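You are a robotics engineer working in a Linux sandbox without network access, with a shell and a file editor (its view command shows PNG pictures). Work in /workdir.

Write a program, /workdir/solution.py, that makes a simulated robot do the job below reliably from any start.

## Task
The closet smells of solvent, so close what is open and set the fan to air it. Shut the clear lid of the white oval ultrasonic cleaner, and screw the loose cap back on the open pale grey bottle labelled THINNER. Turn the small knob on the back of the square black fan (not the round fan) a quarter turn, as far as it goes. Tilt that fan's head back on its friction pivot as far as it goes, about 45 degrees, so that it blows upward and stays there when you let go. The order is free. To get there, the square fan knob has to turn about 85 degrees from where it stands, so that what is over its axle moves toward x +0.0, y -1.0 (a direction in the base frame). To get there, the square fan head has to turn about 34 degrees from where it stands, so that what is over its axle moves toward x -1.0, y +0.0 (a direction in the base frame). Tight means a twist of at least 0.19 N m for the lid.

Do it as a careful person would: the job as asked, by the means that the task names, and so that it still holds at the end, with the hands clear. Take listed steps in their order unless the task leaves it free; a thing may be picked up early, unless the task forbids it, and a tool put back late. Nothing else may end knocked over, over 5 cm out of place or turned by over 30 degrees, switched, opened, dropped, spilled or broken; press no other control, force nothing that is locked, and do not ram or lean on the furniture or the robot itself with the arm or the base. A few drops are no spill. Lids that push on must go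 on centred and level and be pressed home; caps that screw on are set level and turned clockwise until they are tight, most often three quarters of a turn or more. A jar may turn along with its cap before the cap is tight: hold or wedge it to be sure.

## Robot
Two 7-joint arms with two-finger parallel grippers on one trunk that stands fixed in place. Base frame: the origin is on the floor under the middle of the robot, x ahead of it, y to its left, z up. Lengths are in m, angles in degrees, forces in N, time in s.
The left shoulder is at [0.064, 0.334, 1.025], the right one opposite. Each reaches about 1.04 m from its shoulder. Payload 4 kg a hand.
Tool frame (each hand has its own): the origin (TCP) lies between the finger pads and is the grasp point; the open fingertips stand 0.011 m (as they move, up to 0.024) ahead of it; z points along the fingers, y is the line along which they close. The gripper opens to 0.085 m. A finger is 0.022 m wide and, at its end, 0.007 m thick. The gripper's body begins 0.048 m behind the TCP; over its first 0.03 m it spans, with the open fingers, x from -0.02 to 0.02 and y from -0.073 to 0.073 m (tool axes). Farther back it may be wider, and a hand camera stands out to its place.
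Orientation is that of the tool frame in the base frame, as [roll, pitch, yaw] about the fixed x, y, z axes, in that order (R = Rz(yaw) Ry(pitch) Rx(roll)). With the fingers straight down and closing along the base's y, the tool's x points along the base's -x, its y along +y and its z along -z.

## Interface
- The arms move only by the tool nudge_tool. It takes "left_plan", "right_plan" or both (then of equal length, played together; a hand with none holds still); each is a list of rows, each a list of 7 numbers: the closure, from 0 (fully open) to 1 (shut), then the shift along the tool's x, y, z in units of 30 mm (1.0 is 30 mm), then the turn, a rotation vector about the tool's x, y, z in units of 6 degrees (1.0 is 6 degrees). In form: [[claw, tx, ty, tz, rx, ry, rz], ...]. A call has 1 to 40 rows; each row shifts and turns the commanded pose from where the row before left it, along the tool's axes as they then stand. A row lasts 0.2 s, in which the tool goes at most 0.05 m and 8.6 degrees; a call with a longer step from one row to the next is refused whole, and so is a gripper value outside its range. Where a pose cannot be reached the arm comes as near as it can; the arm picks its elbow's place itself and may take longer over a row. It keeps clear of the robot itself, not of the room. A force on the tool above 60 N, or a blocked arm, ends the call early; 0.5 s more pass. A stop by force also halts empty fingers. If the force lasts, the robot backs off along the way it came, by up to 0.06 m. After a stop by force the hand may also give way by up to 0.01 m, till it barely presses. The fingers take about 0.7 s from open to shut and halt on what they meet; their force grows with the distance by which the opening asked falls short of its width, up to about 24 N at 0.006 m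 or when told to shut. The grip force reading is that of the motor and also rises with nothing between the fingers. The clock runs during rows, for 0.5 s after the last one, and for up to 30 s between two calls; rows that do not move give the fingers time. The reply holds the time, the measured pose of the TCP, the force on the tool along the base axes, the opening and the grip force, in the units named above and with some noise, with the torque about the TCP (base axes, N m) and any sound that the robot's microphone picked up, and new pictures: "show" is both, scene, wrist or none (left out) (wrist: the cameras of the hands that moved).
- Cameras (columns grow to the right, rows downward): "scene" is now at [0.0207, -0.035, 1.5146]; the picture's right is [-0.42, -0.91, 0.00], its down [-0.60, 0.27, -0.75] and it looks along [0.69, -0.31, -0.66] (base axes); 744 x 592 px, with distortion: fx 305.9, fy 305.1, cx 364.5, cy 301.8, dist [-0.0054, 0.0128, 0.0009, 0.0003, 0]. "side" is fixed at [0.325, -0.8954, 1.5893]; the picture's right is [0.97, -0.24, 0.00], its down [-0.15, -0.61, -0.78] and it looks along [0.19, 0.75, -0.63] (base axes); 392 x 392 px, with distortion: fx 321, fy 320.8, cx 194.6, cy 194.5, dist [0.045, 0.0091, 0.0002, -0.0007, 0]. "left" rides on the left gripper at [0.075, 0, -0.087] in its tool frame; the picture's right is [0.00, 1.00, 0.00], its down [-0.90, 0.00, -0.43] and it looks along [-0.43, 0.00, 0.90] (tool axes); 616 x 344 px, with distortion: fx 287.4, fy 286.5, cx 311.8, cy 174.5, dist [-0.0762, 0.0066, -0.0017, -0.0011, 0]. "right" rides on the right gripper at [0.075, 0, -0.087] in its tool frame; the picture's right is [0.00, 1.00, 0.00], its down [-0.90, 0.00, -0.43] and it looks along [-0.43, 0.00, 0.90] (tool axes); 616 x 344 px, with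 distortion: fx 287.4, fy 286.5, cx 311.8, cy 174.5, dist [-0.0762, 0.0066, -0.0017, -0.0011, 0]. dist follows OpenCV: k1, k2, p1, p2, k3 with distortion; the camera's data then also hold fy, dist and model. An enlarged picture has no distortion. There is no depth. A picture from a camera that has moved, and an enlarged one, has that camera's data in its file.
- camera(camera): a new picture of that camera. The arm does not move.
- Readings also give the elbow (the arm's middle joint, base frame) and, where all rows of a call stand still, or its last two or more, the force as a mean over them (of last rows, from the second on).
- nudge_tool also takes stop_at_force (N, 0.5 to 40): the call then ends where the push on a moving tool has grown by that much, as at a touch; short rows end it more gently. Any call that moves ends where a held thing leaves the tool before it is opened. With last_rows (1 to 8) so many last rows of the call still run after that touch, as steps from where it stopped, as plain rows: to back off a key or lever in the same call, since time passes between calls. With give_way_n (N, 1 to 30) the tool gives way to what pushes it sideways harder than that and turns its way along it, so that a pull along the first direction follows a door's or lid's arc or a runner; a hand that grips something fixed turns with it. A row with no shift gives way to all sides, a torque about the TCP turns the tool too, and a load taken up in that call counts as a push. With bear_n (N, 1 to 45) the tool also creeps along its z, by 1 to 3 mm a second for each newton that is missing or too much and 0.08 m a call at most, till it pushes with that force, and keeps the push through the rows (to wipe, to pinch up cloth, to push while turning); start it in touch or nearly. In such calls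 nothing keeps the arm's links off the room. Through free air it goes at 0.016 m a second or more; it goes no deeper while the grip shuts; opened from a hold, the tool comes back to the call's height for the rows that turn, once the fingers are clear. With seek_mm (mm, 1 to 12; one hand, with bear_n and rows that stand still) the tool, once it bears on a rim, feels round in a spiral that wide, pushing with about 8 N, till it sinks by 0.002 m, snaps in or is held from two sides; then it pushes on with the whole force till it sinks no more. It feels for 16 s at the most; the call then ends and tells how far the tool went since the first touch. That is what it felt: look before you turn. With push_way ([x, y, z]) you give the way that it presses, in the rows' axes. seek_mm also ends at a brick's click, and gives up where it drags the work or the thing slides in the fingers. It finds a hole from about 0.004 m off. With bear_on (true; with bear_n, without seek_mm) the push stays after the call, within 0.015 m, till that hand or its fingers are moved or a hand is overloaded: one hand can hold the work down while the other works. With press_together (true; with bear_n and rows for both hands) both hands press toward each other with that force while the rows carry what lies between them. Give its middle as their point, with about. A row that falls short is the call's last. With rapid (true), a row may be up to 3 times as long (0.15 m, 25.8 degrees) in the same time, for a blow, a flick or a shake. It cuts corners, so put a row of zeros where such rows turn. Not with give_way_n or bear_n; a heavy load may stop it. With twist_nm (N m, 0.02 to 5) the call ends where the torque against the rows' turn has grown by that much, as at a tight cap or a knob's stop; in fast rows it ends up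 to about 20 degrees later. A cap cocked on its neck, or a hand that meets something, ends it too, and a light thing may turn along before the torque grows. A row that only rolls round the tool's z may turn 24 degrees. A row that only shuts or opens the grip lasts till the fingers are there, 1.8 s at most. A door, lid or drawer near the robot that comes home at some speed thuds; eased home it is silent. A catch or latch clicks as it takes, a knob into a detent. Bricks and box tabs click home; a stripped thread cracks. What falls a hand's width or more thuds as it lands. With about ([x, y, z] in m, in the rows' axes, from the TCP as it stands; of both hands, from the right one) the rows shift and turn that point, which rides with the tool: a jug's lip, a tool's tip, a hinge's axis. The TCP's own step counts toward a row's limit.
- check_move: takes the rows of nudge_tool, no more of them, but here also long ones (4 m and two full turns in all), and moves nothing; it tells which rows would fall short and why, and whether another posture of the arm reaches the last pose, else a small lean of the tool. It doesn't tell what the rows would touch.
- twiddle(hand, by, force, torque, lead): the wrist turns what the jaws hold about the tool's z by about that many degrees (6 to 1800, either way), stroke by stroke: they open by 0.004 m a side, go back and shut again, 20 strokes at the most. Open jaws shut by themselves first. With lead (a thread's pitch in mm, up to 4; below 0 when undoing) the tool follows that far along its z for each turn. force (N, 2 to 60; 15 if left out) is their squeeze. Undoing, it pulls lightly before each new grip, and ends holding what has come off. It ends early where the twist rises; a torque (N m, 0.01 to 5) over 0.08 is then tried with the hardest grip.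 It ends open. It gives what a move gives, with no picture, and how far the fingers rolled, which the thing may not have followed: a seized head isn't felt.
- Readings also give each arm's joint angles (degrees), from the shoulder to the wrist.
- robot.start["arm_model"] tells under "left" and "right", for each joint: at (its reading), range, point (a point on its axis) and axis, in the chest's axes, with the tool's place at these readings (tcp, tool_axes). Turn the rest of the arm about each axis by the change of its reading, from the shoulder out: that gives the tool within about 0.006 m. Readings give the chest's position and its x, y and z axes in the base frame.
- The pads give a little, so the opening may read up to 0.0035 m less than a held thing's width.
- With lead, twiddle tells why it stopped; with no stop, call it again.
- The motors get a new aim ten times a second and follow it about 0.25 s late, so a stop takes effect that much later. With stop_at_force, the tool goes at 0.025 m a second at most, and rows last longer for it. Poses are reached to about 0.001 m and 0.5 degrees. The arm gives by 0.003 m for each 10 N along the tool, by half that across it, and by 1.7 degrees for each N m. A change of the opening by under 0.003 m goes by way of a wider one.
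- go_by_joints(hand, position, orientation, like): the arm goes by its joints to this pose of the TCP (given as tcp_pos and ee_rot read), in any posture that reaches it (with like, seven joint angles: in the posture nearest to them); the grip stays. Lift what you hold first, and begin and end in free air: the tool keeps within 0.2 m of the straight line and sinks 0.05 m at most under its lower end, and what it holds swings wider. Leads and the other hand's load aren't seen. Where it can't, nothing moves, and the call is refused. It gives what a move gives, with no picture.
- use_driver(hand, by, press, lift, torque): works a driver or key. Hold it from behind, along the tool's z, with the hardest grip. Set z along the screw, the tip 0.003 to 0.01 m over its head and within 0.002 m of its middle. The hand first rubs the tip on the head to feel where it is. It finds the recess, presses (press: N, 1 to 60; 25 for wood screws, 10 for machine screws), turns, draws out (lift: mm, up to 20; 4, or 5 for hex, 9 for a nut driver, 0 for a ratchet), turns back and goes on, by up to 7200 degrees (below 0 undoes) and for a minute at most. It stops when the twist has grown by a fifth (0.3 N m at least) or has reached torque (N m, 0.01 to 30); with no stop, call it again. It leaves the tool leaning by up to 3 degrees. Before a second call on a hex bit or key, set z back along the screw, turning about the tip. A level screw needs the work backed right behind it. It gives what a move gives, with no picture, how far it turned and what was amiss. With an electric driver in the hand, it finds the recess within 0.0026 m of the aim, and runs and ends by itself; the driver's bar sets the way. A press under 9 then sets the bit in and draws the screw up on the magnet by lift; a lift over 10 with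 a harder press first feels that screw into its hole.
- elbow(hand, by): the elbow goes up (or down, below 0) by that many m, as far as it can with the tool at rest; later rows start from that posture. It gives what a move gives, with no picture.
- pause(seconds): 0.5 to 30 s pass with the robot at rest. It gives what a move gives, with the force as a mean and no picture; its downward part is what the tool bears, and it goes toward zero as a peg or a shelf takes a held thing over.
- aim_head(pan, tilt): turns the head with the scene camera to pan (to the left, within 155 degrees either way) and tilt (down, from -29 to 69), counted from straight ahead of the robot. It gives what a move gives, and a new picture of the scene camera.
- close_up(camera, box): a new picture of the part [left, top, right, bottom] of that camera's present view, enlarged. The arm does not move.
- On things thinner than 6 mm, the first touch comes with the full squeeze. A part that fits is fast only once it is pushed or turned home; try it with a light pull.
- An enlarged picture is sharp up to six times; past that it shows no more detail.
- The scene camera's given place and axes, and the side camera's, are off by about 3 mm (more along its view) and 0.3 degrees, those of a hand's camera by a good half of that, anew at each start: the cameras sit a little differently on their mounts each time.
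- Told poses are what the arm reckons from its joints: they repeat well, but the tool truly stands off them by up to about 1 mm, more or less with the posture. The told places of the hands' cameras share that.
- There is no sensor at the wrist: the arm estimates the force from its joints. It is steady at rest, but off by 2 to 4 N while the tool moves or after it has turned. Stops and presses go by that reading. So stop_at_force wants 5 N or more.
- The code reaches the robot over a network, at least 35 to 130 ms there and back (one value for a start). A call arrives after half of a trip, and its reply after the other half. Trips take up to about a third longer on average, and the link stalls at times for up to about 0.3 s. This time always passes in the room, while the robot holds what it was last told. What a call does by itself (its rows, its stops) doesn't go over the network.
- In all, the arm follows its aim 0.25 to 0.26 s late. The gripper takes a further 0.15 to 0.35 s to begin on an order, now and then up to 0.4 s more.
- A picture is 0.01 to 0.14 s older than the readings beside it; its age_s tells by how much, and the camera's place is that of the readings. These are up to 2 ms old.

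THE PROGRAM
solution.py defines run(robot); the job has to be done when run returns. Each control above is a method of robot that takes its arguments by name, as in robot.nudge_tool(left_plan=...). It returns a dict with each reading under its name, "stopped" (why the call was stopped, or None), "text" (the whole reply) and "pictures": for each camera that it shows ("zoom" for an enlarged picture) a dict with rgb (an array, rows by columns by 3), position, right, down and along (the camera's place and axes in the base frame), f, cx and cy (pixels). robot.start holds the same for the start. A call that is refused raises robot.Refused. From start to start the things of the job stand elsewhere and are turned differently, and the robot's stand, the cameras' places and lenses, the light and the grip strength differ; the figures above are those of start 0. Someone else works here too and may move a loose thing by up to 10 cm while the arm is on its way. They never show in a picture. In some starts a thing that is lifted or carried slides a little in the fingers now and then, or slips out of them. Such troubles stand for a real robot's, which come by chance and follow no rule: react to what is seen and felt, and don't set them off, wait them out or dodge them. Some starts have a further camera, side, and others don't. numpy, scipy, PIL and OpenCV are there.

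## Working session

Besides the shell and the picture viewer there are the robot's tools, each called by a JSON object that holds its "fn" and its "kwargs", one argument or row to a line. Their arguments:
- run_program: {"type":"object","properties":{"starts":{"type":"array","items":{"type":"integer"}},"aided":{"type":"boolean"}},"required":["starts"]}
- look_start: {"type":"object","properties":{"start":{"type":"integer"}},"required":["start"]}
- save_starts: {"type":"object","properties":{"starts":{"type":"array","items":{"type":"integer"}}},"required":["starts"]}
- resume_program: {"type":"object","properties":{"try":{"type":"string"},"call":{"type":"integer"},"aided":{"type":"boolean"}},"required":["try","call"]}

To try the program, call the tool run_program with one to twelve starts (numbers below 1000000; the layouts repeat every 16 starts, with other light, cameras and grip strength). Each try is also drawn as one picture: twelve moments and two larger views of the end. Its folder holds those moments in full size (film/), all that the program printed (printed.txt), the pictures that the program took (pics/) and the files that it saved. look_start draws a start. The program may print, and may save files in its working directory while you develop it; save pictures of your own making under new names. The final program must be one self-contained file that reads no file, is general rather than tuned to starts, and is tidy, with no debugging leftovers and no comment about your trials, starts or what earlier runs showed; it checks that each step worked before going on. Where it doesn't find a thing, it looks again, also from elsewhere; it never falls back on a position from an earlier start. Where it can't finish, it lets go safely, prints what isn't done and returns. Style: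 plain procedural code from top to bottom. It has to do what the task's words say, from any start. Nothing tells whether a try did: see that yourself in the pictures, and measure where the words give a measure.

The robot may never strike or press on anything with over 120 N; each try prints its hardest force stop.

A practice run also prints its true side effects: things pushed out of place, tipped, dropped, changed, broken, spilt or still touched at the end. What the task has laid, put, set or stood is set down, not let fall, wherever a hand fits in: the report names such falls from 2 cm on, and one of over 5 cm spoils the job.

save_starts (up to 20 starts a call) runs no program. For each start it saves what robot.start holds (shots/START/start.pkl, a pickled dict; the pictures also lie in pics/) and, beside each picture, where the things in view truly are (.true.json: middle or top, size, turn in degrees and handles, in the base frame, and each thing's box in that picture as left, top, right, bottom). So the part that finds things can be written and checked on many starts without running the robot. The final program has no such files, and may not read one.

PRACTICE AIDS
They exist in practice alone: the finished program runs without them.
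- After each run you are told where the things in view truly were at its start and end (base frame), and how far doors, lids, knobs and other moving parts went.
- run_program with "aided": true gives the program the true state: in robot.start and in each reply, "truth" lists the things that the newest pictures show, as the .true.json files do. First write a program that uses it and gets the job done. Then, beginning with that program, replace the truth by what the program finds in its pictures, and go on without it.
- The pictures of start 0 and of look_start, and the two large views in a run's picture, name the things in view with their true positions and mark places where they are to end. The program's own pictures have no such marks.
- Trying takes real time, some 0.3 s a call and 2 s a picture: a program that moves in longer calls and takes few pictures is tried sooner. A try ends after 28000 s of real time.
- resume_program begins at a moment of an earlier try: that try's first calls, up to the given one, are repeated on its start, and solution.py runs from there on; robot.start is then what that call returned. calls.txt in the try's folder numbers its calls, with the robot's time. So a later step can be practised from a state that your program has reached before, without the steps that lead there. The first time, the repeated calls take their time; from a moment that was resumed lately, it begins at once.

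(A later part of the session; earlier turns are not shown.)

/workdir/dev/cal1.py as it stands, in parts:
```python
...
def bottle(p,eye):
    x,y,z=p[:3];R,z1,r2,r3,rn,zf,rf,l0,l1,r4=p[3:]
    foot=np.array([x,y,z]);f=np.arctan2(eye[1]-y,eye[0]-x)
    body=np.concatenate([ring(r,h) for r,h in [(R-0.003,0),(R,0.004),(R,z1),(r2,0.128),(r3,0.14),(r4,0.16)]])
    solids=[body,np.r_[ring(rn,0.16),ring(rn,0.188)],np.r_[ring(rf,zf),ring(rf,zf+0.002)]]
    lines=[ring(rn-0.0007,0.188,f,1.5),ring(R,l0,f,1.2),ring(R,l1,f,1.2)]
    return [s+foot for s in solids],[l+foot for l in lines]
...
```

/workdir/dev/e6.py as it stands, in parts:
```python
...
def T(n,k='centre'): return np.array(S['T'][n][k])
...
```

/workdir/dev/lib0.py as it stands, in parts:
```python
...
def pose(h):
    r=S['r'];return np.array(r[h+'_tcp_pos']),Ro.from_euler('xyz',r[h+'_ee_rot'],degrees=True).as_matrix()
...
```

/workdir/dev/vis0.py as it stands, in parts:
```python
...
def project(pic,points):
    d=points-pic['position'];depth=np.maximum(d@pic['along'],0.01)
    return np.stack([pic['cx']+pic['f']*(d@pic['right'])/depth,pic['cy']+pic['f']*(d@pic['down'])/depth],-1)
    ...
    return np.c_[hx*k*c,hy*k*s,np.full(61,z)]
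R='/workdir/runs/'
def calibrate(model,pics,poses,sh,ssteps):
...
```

View /workdir/dev/a.png

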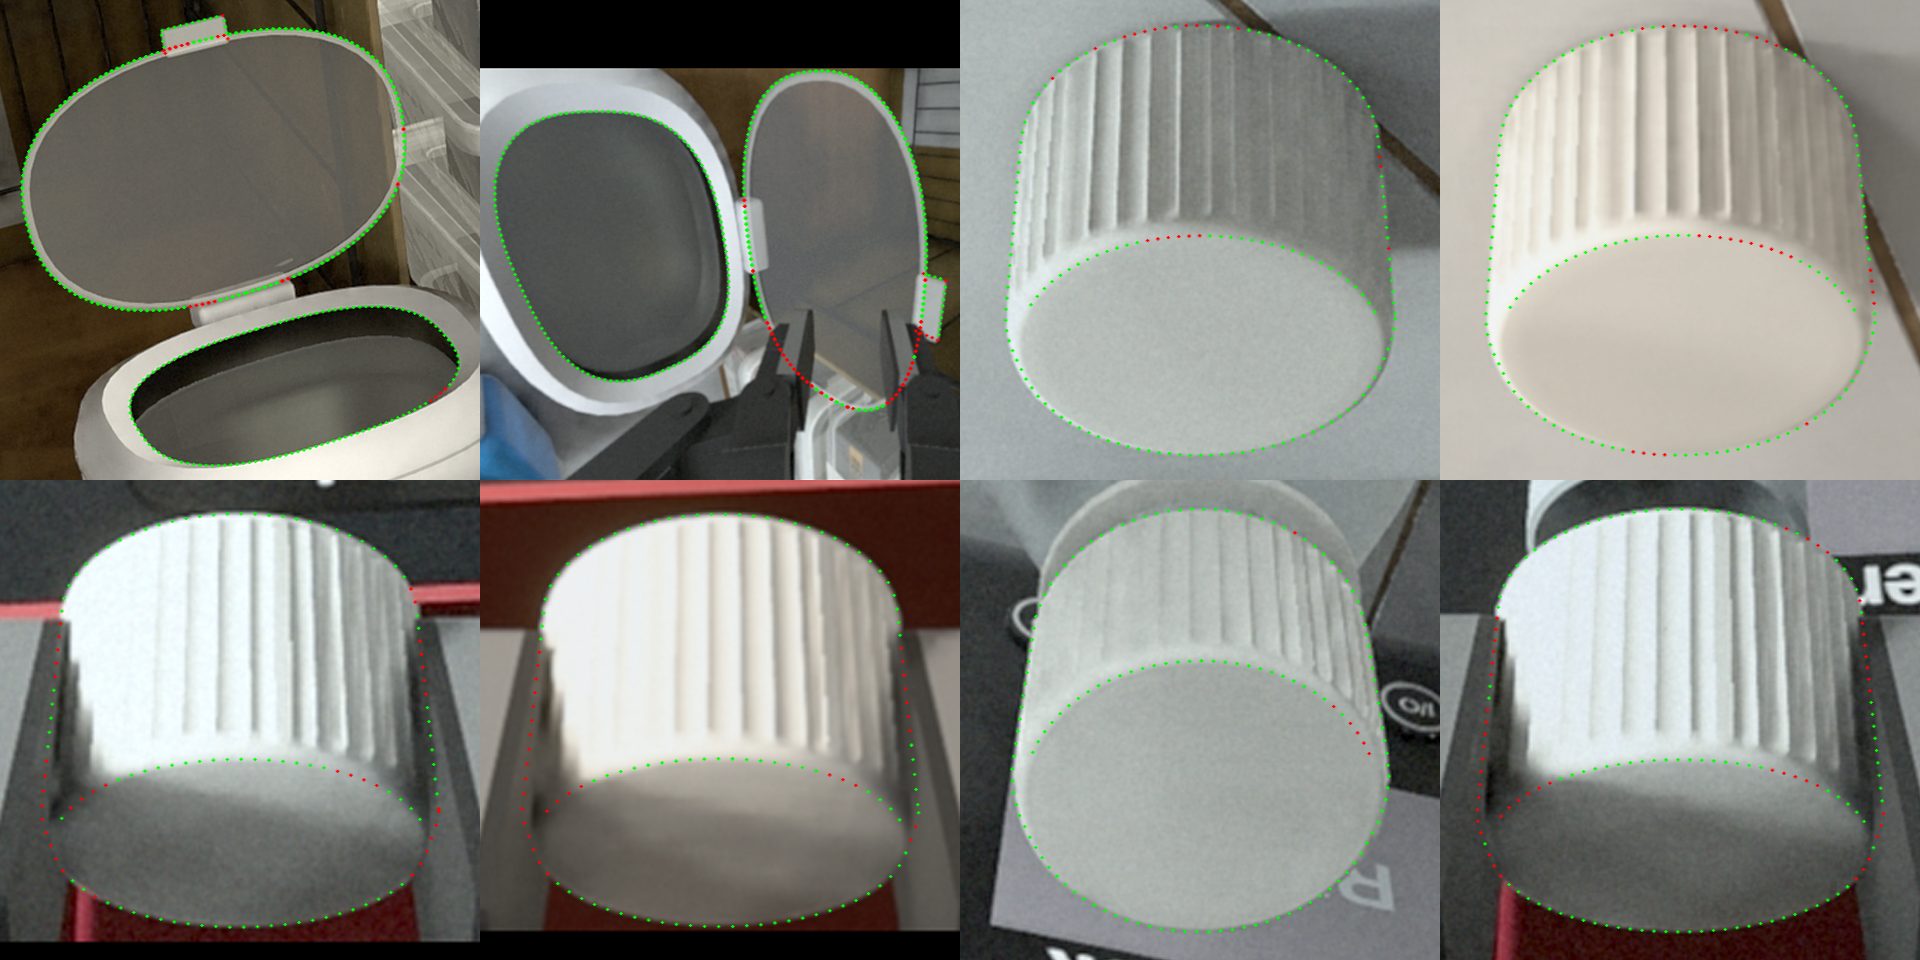

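```bash
cd /workdir/dev/src; cat > a_head.py <<'E'
"""Shuts the ultrasonic cleaner, sets the square fan to air the closet and caps the thinner bottle.

Things are found by matching the outlines of simple 3D models to the edges in the pictures: first
with the head camera, then from close by with a hand's camera. Lengths are in m, angles in degrees.
A pose is a pair (position, axes), where the columns of axes are the tool's x, y and z.
"""
import cv2
import numpy as np
from scipy.ndimage import map_coordinates
from scipy.optimize import least_squares
from scipy.spatial.transform import Rotation

X, Y, Z = np.eye(3)
BENCH = 0.8                 # height of the bench top
OPEN = 0.085                # full opening of a gripper
WRIST = 0.31                # from the TCP back to the middle of the wrist

HINGE_HEIGHT = 0.121        # the cleaner's hinge, over the bench
LID_TAB = np.array([-0.137, 0, -0.006])       # tip of the shut lid's tab, from the hinge
PIVOT_HEIGHT = 0.095        # the fan's pivot, over the bench
KNOB_FACE = np.array([-0.034, 0.041, 0.0453])   # from the pivot of the upright head
BOTTLE_HEIGHT = 0.188
CAP_RADIUS, CAP_HALF = 0.0157, 0.011

state = {}                  # newest readings, asked openings, camera data, where things were seen


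# ---------------------------------------------------------------- geometry

def spin(axis, angle):
    return Rotation.from_rotvec(np.asarray(axis, float) * np.radians(angle)).as_matrix()


def heading(azimuth):
    return spin(Z, azimuth) @ X


def azimuth_of(vector):
    return np.degrees(np.arctan2(vector[1], vector[0]))


def pointing(azimuth, pitch):
    """Tool axes with the fingers toward the azimuth, pitched down, and the camera on top.

    Past a pitch of 90 the hand leans toward the azimuth, and the camera comes to hang under it.
    """
    return spin(Z, azimuth) @ spin(Y, pitch) @ np.column_stack([Z, -Y, X])


def backed(pose, back, up=0.0):
    """The pose drawn back along the fingers and raised."""
    return pose[0] - back * pose[1][:, 2] + up * Z, pose[1]


# ---------------------------------------------------------------- models
# A model maps its parameters, which begin with a place, and a picture to a shape:
# convex solids, whose joint silhouette counts, and lines that are drawn on them.

def ring(radius, z, facing=0.0, span=180.0):
    a = np.radians(facing + np.linspace(-span, span, 41))
    return np.column_stack([radius * np.cos(a), radius * np.sin(a), np.full(41, z)])


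def lathe(*profile):
    return np.concatenate([ring(radius, z) for radius, z in profile])


def rounded(half_x, half_y, radius, z):
    corner = ring(radius, z, 45, 45)[::5] + [half_x - radius, half_y - radius, 0]
    return np.concatenate([corner * [i, j, 1] for i in (-1, 1) for j in (-1, 1)])


def oval(half_x, half_y, power):
    circle = ring(1, 0)
    return circle / np.linalg.norm(circle, power, axis=1, keepdims=True) * [half_x, half_y, 0]


def placed(parts, axes, origin):
    return [part @ axes.T + origin for part in parts]


def cleaner_model(p, pic):
    """Parameters: hinge, yaw, opening angle."""
    tab = np.array([[0.011, -0.014, 0], [0, -0.014, 0], [0, 0.014, 0], [0.011, 0.014, 0]])
    lid = [oval(0.0616, 0.0888, 2.42) - [0.0666, 0, 0.0075], tab + LID_TAB]
    tank = oval(0.0495, 0.074, 2.69) - [0.0661, 0, 0.0093]
    return [], placed([tank] + placed(lid, spin(Y, p[4]), 0), spin(Z, p[3]), p[:3])


def fan_model(p, pic):
    """Parameters: pivot, yaw, tilt of the head."""
    layers = [(0.0036, -0.0208), (0, -0.013), (0, 0.011), (0.0036, 0.0195)]
    head = np.concatenate([rounded(0.068 - cut, 0.069 - cut, 0.036 - cut, x) for cut, x in layers])
    knob = lathe((0.0095, 0), (0.0095, 0.014))[:, ::-1] + KNOB_FACE
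    foot = np.concatenate([rounded(0.042, 0.073, 0.03, z - PIVOT_HEIGHT) for z in (0, 0.007)])
    profile = [(-0.035, -0.084), (0.035, -0.084), (-0.0095, 0.0105), (0.0095, 0.0105)]
    cheek = np.array([[x, y, z] for x, z in profile for y in (0.0713, 0.0763)])
    parts = placed([head[:, ::-1], knob], spin(-Y, p[4]), 0) + [foot, cheek, cheek * [1, -1, 1]]
    return placed(parts, spin(Z, p[3]), p[:3]), []


def neck_model(p, pic):
    """Parameters: middle of the bottle's mouth."""
    facing = azimuth_of(pic["position"] - p[:3])
    solids = [lathe((0.0125, -0.022), (0.0125, 0)), lathe((0.0156, -0.0238), (0.0156, -0.0218))]
    return placed(solids, np.eye(3), p[:3]), [ring(0.0118, 0, facing, 80) + p[:3]]


def bottle_model(p, pic):
    """Parameters: middle of the bottle's mouth."""
    facing = azimuth_of(pic["position"] - p[:3])
    foot = p[:3] - BOTTLE_HEIGHT * Z
    body = lathe((0.0254, 0), (0.0284, 0.004), (0.0284, 0.118), (0.0264, 0.128), (0.0131, 0.16))
    solids, lines = neck_model(p, pic)
    label = [ring(0.0284, z, facing, 70) + foot for z in (0.0258, 0.1177)]
    return solids + [body + foot], lines + label


def cap_axes(p):
    return spin([p[3], p[4], 0], 1)


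def cap_model(p, pic):
    """Parameters: middle of the cap, and the x and y of the rotation vector that tips it."""
    eye = cap_axes(p).T @ (pic["position"] - p[:3])
    solid = lathe((CAP_RADIUS, -CAP_HALF), (CAP_RADIUS, 0.0085), (0.0147, 0.0108), (0.012, 0.0118))
    lines = []
    if eye[2] > 0.02:
        lines = [ring(0.0147, 0.0108, azimuth_of(eye), 70)]
    if eye[2] < -0.02:
        lines = [ring(0.014, -CAP_HALF)]
    return placed([solid], cap_axes(p), p[:3]), placed(lines, cap_axes(p), p[:3])


# ---------------------------------------------------------------- matching
# Places and directions in a picture are complex numbers: column + 1j * row.

def project(pic, points):
    ray = points - pic["position"]
    across = ray @ pic["right"] + 1j * (ray @ pic["down"])
    return pic["cx"] + 1j * pic["cy"] + pic["f"] * across / np.maximum(ray @ pic["along"], 0.01)


def onto_plane(pic, pixels, point, normal):
    """Where the rays through these pixels meet a plane."""
    slope = (np.asarray(pixels)[..., None] - pic["cx"] - 1j * pic["cy"]) / pic["f"]
    ray = pic["along"] + slope.real * pic["right"] + slope.imag * pic["down"]
    return pic["position"] + ray * ((point - pic["position"]) @ normal / (ray @ normal))[..., None]


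def edge_field(pic, blur):
    """Sharp edges, of length near 1 whatever their contrast, and at twice their normal's angle."""
    if blur not in pic["edges"]:
        image = cv2.GaussianBlur(pic["rgb"].astype(np.float32), (0, 0), 0.9)
        field = ((cv2.Sobel(image, -1, 1, 0) + 1j * cv2.Sobel(image, -1, 0, 1)) ** 2).sum(2)
        strength = np.sqrt(np.abs(field))
        crest = np.maximum(strength - cv2.GaussianBlur(strength, (0, 0), 3), 0)
        scale = cv2.dilate(crest, np.ones((5, 5))) + np.percentile(strength, 30) + 12
        field *= np.hypot(1, blur) * crest / scale / (strength ** 2 + 1e-6)
        field = (cv2.GaussianBlur(field.real, (0, 0), blur)
                 + 1j * cv2.GaussianBlur(field.imag, (0, 0), blur))
        pic["edges"][blur] = field / np.maximum(1, np.abs(field))
    return pic["edges"][blur]


def edge_support(pic, pixels, normals, blur):
    field = map_coordinates(edge_field(pic, blur), [pixels.imag, pixels.real], order=1)
    return (field * np.conj(normals) ** 2).real


def hull_of(pixels):
    """Indices of the closed convex hull."""
    order = cv2.convexHull(np.float32([pixels.real, pixels.imag]).T.copy(), returnPoints=False)
    return np.append(order, order[0])


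def outside(pixels, hull):
    return (((pixels[:, None] - hull[:-1]) * np.conj(np.diff(hull))).imag < 0).any(1)


def trace(pic, shape):
    """Even marks along the visible outline, each as two corners and a share of the way between."""
    solids, lines = shape
    corners = project(pic, np.concatenate(solids + lines))
    paths = np.split(np.arange(len(corners)), np.cumsum([len(s) for s in solids + lines])[:-1])
    paths[:len(solids)] = [path[hull_of(corners[path])] for path in paths[:len(solids)]]
    marks = []
    for k, path in enumerate(paths):
        run_length = np.append(0, np.cumsum(np.abs(np.diff(corners[path]))))
        stops = np.arange(0, run_length[-1], max(2, run_length[-1] / 600))[:-1]
        share, index = np.modf(np.interp(stops, run_length, np.arange(len(path))))
        a, b = path[index.astype(int)], path[index.astype(int) + 1]
        covers = [corners[paths[j]] for j in range(len(solids)) if j != k < len(solids)]
        keep = np.ones(len(a), bool)
        for hull in covers + pic["hidden"]:
            keep &= outside(corners[a] + share * (corners[b] - corners[a]), hull)
        marks.append((a[keep], b[keep], share[keep]))
    return [np.concatenate(column) for column in zip(*marks)]


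def outline(pic, shape, marks=None):
    """Pixels and normals along the shape's outline."""
    a, b, share = marks or trace(pic, shape)
    corners = project(pic, np.concatenate(shape[0] + shape[1]))
    along = corners[b] - corners[a]
    return corners[a] + share * along, 1j * along / (np.abs(along) + 1e-12)


def quality(pic, model, p):
    """The share of the model's outline that lies on edges."""
    support = edge_support(pic, *outline(pic, model(p, pic)), 1.2)
    return np.sum(support > 0.2) / (len(support) + 1)


def refine(pics, model, guess, spread, reaches=(10, 7, 5, 3, 2, 2)):
    """Pulls the outline onto the edges near it; spread tells how freely each parameter gives."""
    steps = np.diag(spread)[np.nonzero(spread)]
    shift = np.zeros(len(steps))
    for reach in reaches:
        p = guess + shift @ steps
        scan = np.arange(-2 * reach, 2 * reach + 0.1, 0.5)[:, None]
        slopes, gaps, weights = [], [], []
        for pic in pics:
            marks = trace(pic, model(p, pic))
            pixels, normals = outline(pic, model(p, pic), marks)
            pull = np.maximum(edge_support(pic, pixels + scan * normals, normals, 0.8), 0)
            pull *= np.exp(-0.5 * (scan / reach) ** 2)
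            pull *= np.abs(scan - scan[pull.argmax(0), 0]) < 2
            gaps.append((pull * scan).sum(0) / (pull.sum(0) + 1e-9))
            weights.append(pull.max(0) ** 2)
            moved = np.array([outline(pic, model(p + 0.01 * s, pic), marks)[0] for s in steps])
            slopes.append(100 * ((moved - pixels) * np.conj(normals)).real.T)
        slopes, gaps, weights = map(np.concatenate, (slopes, gaps, weights))
        change = np.zeros(len(shift))
        for _ in range(6):
            weighted = slopes.T * weights / (1 + ((slopes @ change - gaps) / (0.3 * reach)) ** 2)
            change = np.linalg.solve(weighted @ slopes + np.eye(len(shift)), weighted @ gaps - shift)
        shift += change
    return guess + shift @ steps


def search(pic, model, variants, spread):
    """The best match anywhere in the picture, as (quality, parameters).

    Each variant gives the parameters from the height on; x and y are searched for.
    """
    rows, columns = pic["rgb"].shape[:2]
    field = np.pad(edge_field(pic, 2.5), 1)
    tile = np.arange(-24, 24, 3)
    tile = (tile + 1j * tile[:, None]).ravel()
    hits = []
    for centre in [u + 1j * v for u in range(24, columns, 48) for v in range(24, rows, 48)]:
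        for height, *rest in variants:
            place = onto_plane(pic, centre, height * Z, Z)
            if not 0.05 < (place - pic["position"]) @ pic["along"] < 1.5:
                continue
            pixels, normals = outline(pic, model(np.r_[place, rest], pic))
            some = slice(None, None, len(pixels) // 120 + 1)
            tried = pixels[some] + tile[:, None] + 1.5 + 1.5j
            found = field[tried.imag.astype(int).clip(0, rows + 1),
                          tried.real.astype(int).clip(0, columns + 1)]
            score = (found @ np.conj(normals[some]) ** 2).real / (found.shape[1] + 1)
            hits.append((score.max(), centre + tile[score.argmax()], height, rest))
    best = 0.0, None
    for _, pixel, height, rest in sorted(hits, key=lambda hit: -hit[0])[:8]:
        p = refine([pic], model, np.r_[onto_plane(pic, pixel, height * Z, Z), rest], spread,
                   (6, 5, 4, 3, 2, 2))
        best = max(best, (quality(pic, model, p), p), key=lambda match: match[0])
    return best
E
cd ..; cat > tl.py <<'E'
import json,glob,time,sys
from PIL import Image
exec(''.join(open(f).read() for f in sorted(glob.glob('/workdir/dev/src/[a-y]_*.py'))))
np.set_printoptions(precision=4,suppress=True,linewidth=200)
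R='/workdir/runs/'
def load(f):
    j=json.load(open(f.replace('.png','.json')));p={k:(np.array(v) if isinstance(v,list) else v) for k,v in j.items()}
    p['rgb']=np.array(Image.open(f).convert('RGB'));p['name']=f;p['edges']={};p['hidden']=[]
    if 'dist' in p:
        K=np.array([[p['f'],0,p['cx']],[0,p['fy'],p['cy']],[0,0,1]]);K2=K.copy();K2[1,1]=p['f']
        p['rgb']=cv2.undistort(p['rgb'],K,p['dist'],None,K2)
    return p
def draw(pic,shape,crop=True,size=480,gamma=0.7,text=''):
    px,n=outline(pic,shape);px=px[::2];s=edge_support(pic,px,n[::2],1.2);px=np.c_[px.real,px.imag];im=(255*(pic['rgb']/255)**gamma).astype(np.uint8)
    lo=px.min(0)-20;hi=px.max(0)+20
    if not crop: lo=np.zeros(2);hi=np.array(im.shape[1::-1])
    k=size/(hi-lo).max();c=(lo+hi)/2
    M=np.array([[k,0,size/2-k*c[0]],[0,k,size/2-k*c[1]]]);im=cv2.warpAffine(im,M,(size,size),flags=cv2.INTER_CUBIC)
    for q,v in zip(px*k+M[:,2],s): cv2.circle(im,(int(q[0]*16),int(q[1]*16)),16,(0,255,0) if v>0.2 else (255,0,0),-1,cv2.LINE_AA,4)
    cv2.putText(im,text,(3,14),0,0.5,(255,255,0),1)
    return im
def sheet(ims,cols,f='/workdir/dev/a.png'):
    ims=list(ims)
    while len(ims)%cols: ims.append(ims[0]*0)
    Image.fromarray(np.vstack([np.hstack(ims[i:i+cols]) for i in range(0,len(ims),cols)])).save(f)
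E
cat > t1.py <<'E'
from tl import *
K={'cap':(cap_model,[(.811,0,0)],[.01,.01,.001,0,0]),'bottle':(bottle_model,[(.988,)],[.01,.01,.001]),
'fan':(fan_model,[(.895,y,t) for y in range(-30,31,10) for t in (8,27,45)],[.01,.01,.001,5,5]),'cleaner':(cleaner_model,[(.921,y,t) for y in (-20,-10,0,10,20) for t in (94,0)],[.01,.01,.001,5,5])}
for k,fs in [('cap',['7/pics/006_zoom','2/pics/006_zoom','8/pics/006_zoom','33/pics/007_zoom','7/pics/078_zoom','2/pics/083_zoom','8/pics/107_zoom','7/pics/008_left','2/pics/008_left','8/pics/008_left','7/pics/012_zoom','7/pics/081_zoom']),
 ('bottle',['7/pics/006_zoom','2/pics/006_zoom','8/pics/006_zoom','33/pics/007_zoom','7/pics/078_zoom','7/pics/081_zoom','7/pics/084_zoom']),
 ('fan',['7/pics/081_zoom','2/pics/087_zoom','8/pics/111_zoom','7/pics/136_zoom','7/pics/107_right','7/pics/108_zoom','7/pics/006_zoom']),
 ('cleaner',['7/pics/084_zoom','2/pics/090_zoom','8/pics/114_zoom','7/pics/006_zoom'])]:
    for f in fs:
        t=time.time();q,p=search(load(R+'011_start'+f+'.png'),*K[k]);print(k,f,round(q,2),p,round(time.time()-t,1))
E
OMP_NUM_THREADS=1 python3 t1.py
```

```text
cap 7/pics/006_zoom 0.89 [0.5053 0.0559 0.8109 0.     0.    ] 0.3
cap 2/pics/006_zoom 0.94 [0.4513 0.0615 0.8109 0.     0.    ] 0.2
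cap 8/pics/006_zoom 0.87 [0.3958 0.0582 0.8109 0.     0.    ] 0.2
cap 33/pics/007_zoom 0.93 [0.4475 0.1089 0.8109 0.     0.    ] 0.2
cap 7/pics/078_zoom 0.43 [ 0.8617 -0.0586  0.811   0.      0.    ] 0.2
cap 2/pics/083_zoom 0.47 [0.451  0.2439 0.8109 0.     0.    ] 0.2
cap 8/pics/107_zoom 0.5 [ 0.7768 -0.1234  0.811   0.      0.    ] 0.3
cap 7/pics/008_left 0.69 [0.4987 0.0618 0.811  0.     0.    ] 0.1
cap 2/pics/008_left 0.76 [0.4505 0.0604 0.811  0.     0.    ] 0.1
cap 8/pics/008_left 0.71 [0.401  0.0607 0.811  0.     0.    ] 0.1
cap 7/pics/012_zoom 0.89 [0.5003 0.0611 0.8105 0.     0.    ] 0.2
cap 7/pics/081_zoom 0.47 [ 0.7817 -1.2742  0.811   0.      0.    ] 0.2
bottle 7/pics/006_zoom 0.82 [0.568  0.0029 0.988 ] 0.4
bottle 2/pics/006_zoom 0.79 [0.5458 0.0278 0.9893] 0.4
bottle 8/pics/006_zoom 0.89 [0.4605 0.0409 0.9887] 0.4
bottle 33/pics/007_zoom 0.89 [0.5193 0.0767 0.9879] 0.4
bottle 7/pics/078_zoom 0.75 [0.5684 0.0027 0.9882] 0.5
bottle 7/pics/081_zoom 0.28 [ 0.3075 -0.4087  0.9882] 0.4
bottle 7/pics/084_zoom 0.45 [ 1.4552 -0.1395  0.988 ] 0.3
fan 7/pics/081_zoom 0.95 [ 0.5697 -0.5769  0.8962 -0.2599  6.0522] 5.3
fan 2/pics/087_zoom 0.55 [ 0.5211 -0.5691  0.8956  0.3377  5.7297] 5.7
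fan 8/pics/111_zoom 0.97 [ 0.4651 -0.569   0.8966  0.1691  5.5285] 5.7
fan 7/pics/136_zoom 0.87 [ 0.5663 -0.5739  0.8978  1.484  44.1024] 6.9
fan 7/pics/107_right 0.97 [ 0.5685 -0.571   0.8945  0.1853  7.8003] 2.3
fan 7/pics/108_zoom 0.98 [ 0.5682 -0.5704  0.8949  0.1931  7.6479] 2.8
fan 7/pics/006_zoom 0.7 [ 0.366   0.1406  0.8948 -0.3513 30.3059] 4.5
cleaner 7/pics/084_zoom 0.89 [ 0.9174 -0.295   0.9211  0.1452 94.143 ] 0.8
cleaner 2/pics/090_zoom 0.9 [ 0.8666 -0.2848  0.9212  0.2895 94.3391] 0.8
cleaner 8/pics/114_zoom 0.89 [ 0.8091 -0.2833  0.9214  0.6385 94.2332] 0.8
cleaner 7/pics/006_zoom 0.48 [ 0.3908  0.123   0.9206 -0.4851  0.2796] 0.9
```

```bash
cd /workdir/dev/src; python3 - <<'E'
s=open('a_head.py').read()
a=s.index("def quality");b=s.index("def refine")
s=s[:a]+'''def quality(pic, model, p):
    """The share of the model's outline that lies on edges, in the direction where it is least."""
    pixels, normals = outline(pic, model(p, pic))
    weights = (normals * np.exp(1j * np.linspace(0, np.pi, 9))[:, None]).real ** 2
    return np.min(weights @ (edge_support(pic, pixels, normals, 1.2) > 0.2) / (weights.sum(1) + 1))


'''+s[b:]
open('a_head.py','w').write(s)
E
cd ..; OMP_NUM_THREADS=1 python3 t1.py | awk '{print $1,$2,$3}' | tr '\n' ';'; python3 - <<'E'
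import pickle,numpy as np
for i in range(16):
    s=pickle.load(open(f'/workdir/shots/{i}/start.pkl','rb'))
    print(i,np.round(s['left_tcp_pos'],2),np.round(s['left_joint angles']).astype(int),np.round(s['right_tcp_pos'],2),np.round(s['right_joint angles']).astype(int))
print(s.keys()); print(s['arm_model']['right']['range'], s['pictures']['left'].keys())
E
grep -h "stopped in" /workdir/runs/011_start7/printed.txt | cut -c200-900 | head -2
```

```text
cap 7/pics/006_zoom 0.82;cap 2/pics/006_zoom 0.89;cap 8/pics/006_zoom 0.86;cap 33/pics/007_zoom 0.88;cap 7/pics/078_zoom 0.36;cap 2/pics/083_zoom 0.41;cap 8/pics/107_zoom 0.42;cap 7/pics/008_left 0.53;cap 2/pics/008_left 0.66;cap 8/pics/008_left 0.56;cap 7/pics/012_zoom 0.85;cap 7/pics/081_zoom 0.44;bottle 7/pics/006_zoom 0.77;bottle 2/pics/006_zoom 0.74;bottle 8/pics/006_zoom 0.82;bottle 33/pics/007_zoom 0.82;bottle 7/pics/078_zoom 0.7;bottle 7/pics/081_zoom 0.19;bottle 7/pics/084_zoom 0.24;fan 7/pics/081_zoom 0.9;fan 2/pics/087_zoom 0.39;fan 8/pics/111_zoom 0.94;fan 7/pics/136_zoom 0.81;fan 7/pics/107_right 0.91;fan 7/pics/108_zoom 0.95;fan 7/pics/006_zoom 0.45;cleaner 7/pics/084_zoom 0.87;cleaner 2/pics/090_zoom 0.88;cleaner 8/pics/114_zoom 0.84;cleaner 7/pics/006_zoom 0.41;0 [ 0.46 -0.04  1.16] [ 44  36   4  34  -2 110 138] [ 0.31 -0.34  1.23] [ 81 -19  53  80  16 111 156]
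1 [0.46 0.02 1.16] [ 35  28  -5  47   2 104 141] [ 0.33 -0.32  1.19] [ 94 -24  57  87  21 105 146]
2 [ 0.46 -0.04  1.16] [ 39  36 -10  34   6 110 135] [ 0.31 -0.44  1.19] [ -40   -4  -14   84   -1  100 -154]
3 [0.46 0.02 1.16] [ 38  29  -1  46   0 105 142] [ 0.38 -0.39  1.16] [   2    1   14   84    0   95 -169]
4 [ 0.46 -0.05  1.16] [ 44  37   2  32  -1 111 137] [ 0.34 -0.42  1.16] [ -20   -2   -2   87    0   95 -162]
5 [ 0.46 -0.01  1.16] [ 41  32   1  41  -1 107 140] [ 0.3  -0.35  1.22] [ -68  -12  -46   80   -9  108 -160]
6 [ 0.46 -0.01  1.16] [ 41  32   1  41  -1 107 140] [ 0.31 -0.34  1.21] [ 80 -20  52  84  16 108 156]
7 [ 0.46 -0.01  1.16] [ 42  32   5  40  -3 107 141] [ 0.32 -0.33  1.19] [ 88 -22  55  86  19 106 150]
8 [ 0.37 -0.05  1.16] [ 48  27  -5  50   2 103 128] [ 0.36 -0.47  1.16] [ -11    2   15   83    0   95 -154]
9 [0.46 0.01 1.16] [ 37  30  -4  44   2 106 140] [ 0.32 -0.33  1.24] [ 93 -21  57  77  19 114 151]
10 [ 0.46 -0.01  1.16] [ 41  32   4  42  -2 107 141] [ 0.38 -0.39  1.16] [-123  -17  -85   82  -17   99 -145]
11 [ 0.37 -0.05  1.18] [ 50  28  -2  45   1 108 129] [ 0.29 -0.36  1.24] [ -68  -12  -42   78   -9  111 -157]
12 [ 0.46 -0.05  1.16] [ 43  37  -2  32   1 111 136] [ 0.37 -0.4   1.2 ] [-124  -17  -82   77  -17  105 -142]
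13 [0.46 0.01 1.16] [ 37  30  -3  45   2 105 141] [ 0.37 -0.4   1.16] [  -3    0   10   85    0   95 -167]
14 [ 0.46 -0.02  1.16] [ 40  33  -2  40   1 108 139] [ 0.31 -0.45  1.16] [ -56   -5  -27   89   -2   95 -152]
15 [ 0.46 -0.03  1.16] [ 40  34  -4  37   3 109 137] [ 0.3  -0.46  1.22] [ -30   -5   -1   78    0  106 -152]
dict_keys(['stopped', 'text', 'time_s', 'left_tcp_pos', 'left_ee_rot', 'left_contact_force', 'left_torque', 'left_gripper_width', 'left_gripper_force', 'left_joint angles', 'left_elbow', 'right_tcp_pos', 'right_ee_rot', 'right_contact_force', 'right_torque', 'right_gripper_width', 'right_gripper_force', 'right_joint angles', 'right_elbow', 'chest position', 'chest axes', 'head pan, tilt', 'pictures', 'arm_model'])
[[-175.0, 175.0], [-126.0, 126.0], [-175.0, 175.0], [2.0, 145.0], [-175.0, 175.0], [-117.0, 117.0], [-175.0, 175.0]] dict_keys(['position', 'right', 'down', 'along', 'f', 'cx', 'cy', 'fy', 'dist', 'model', 'age_s', 'rgb'])
): the force on the tool changed by as much as was asked; the commanded pose now lies on the row's line, as far along as the tool got []
```

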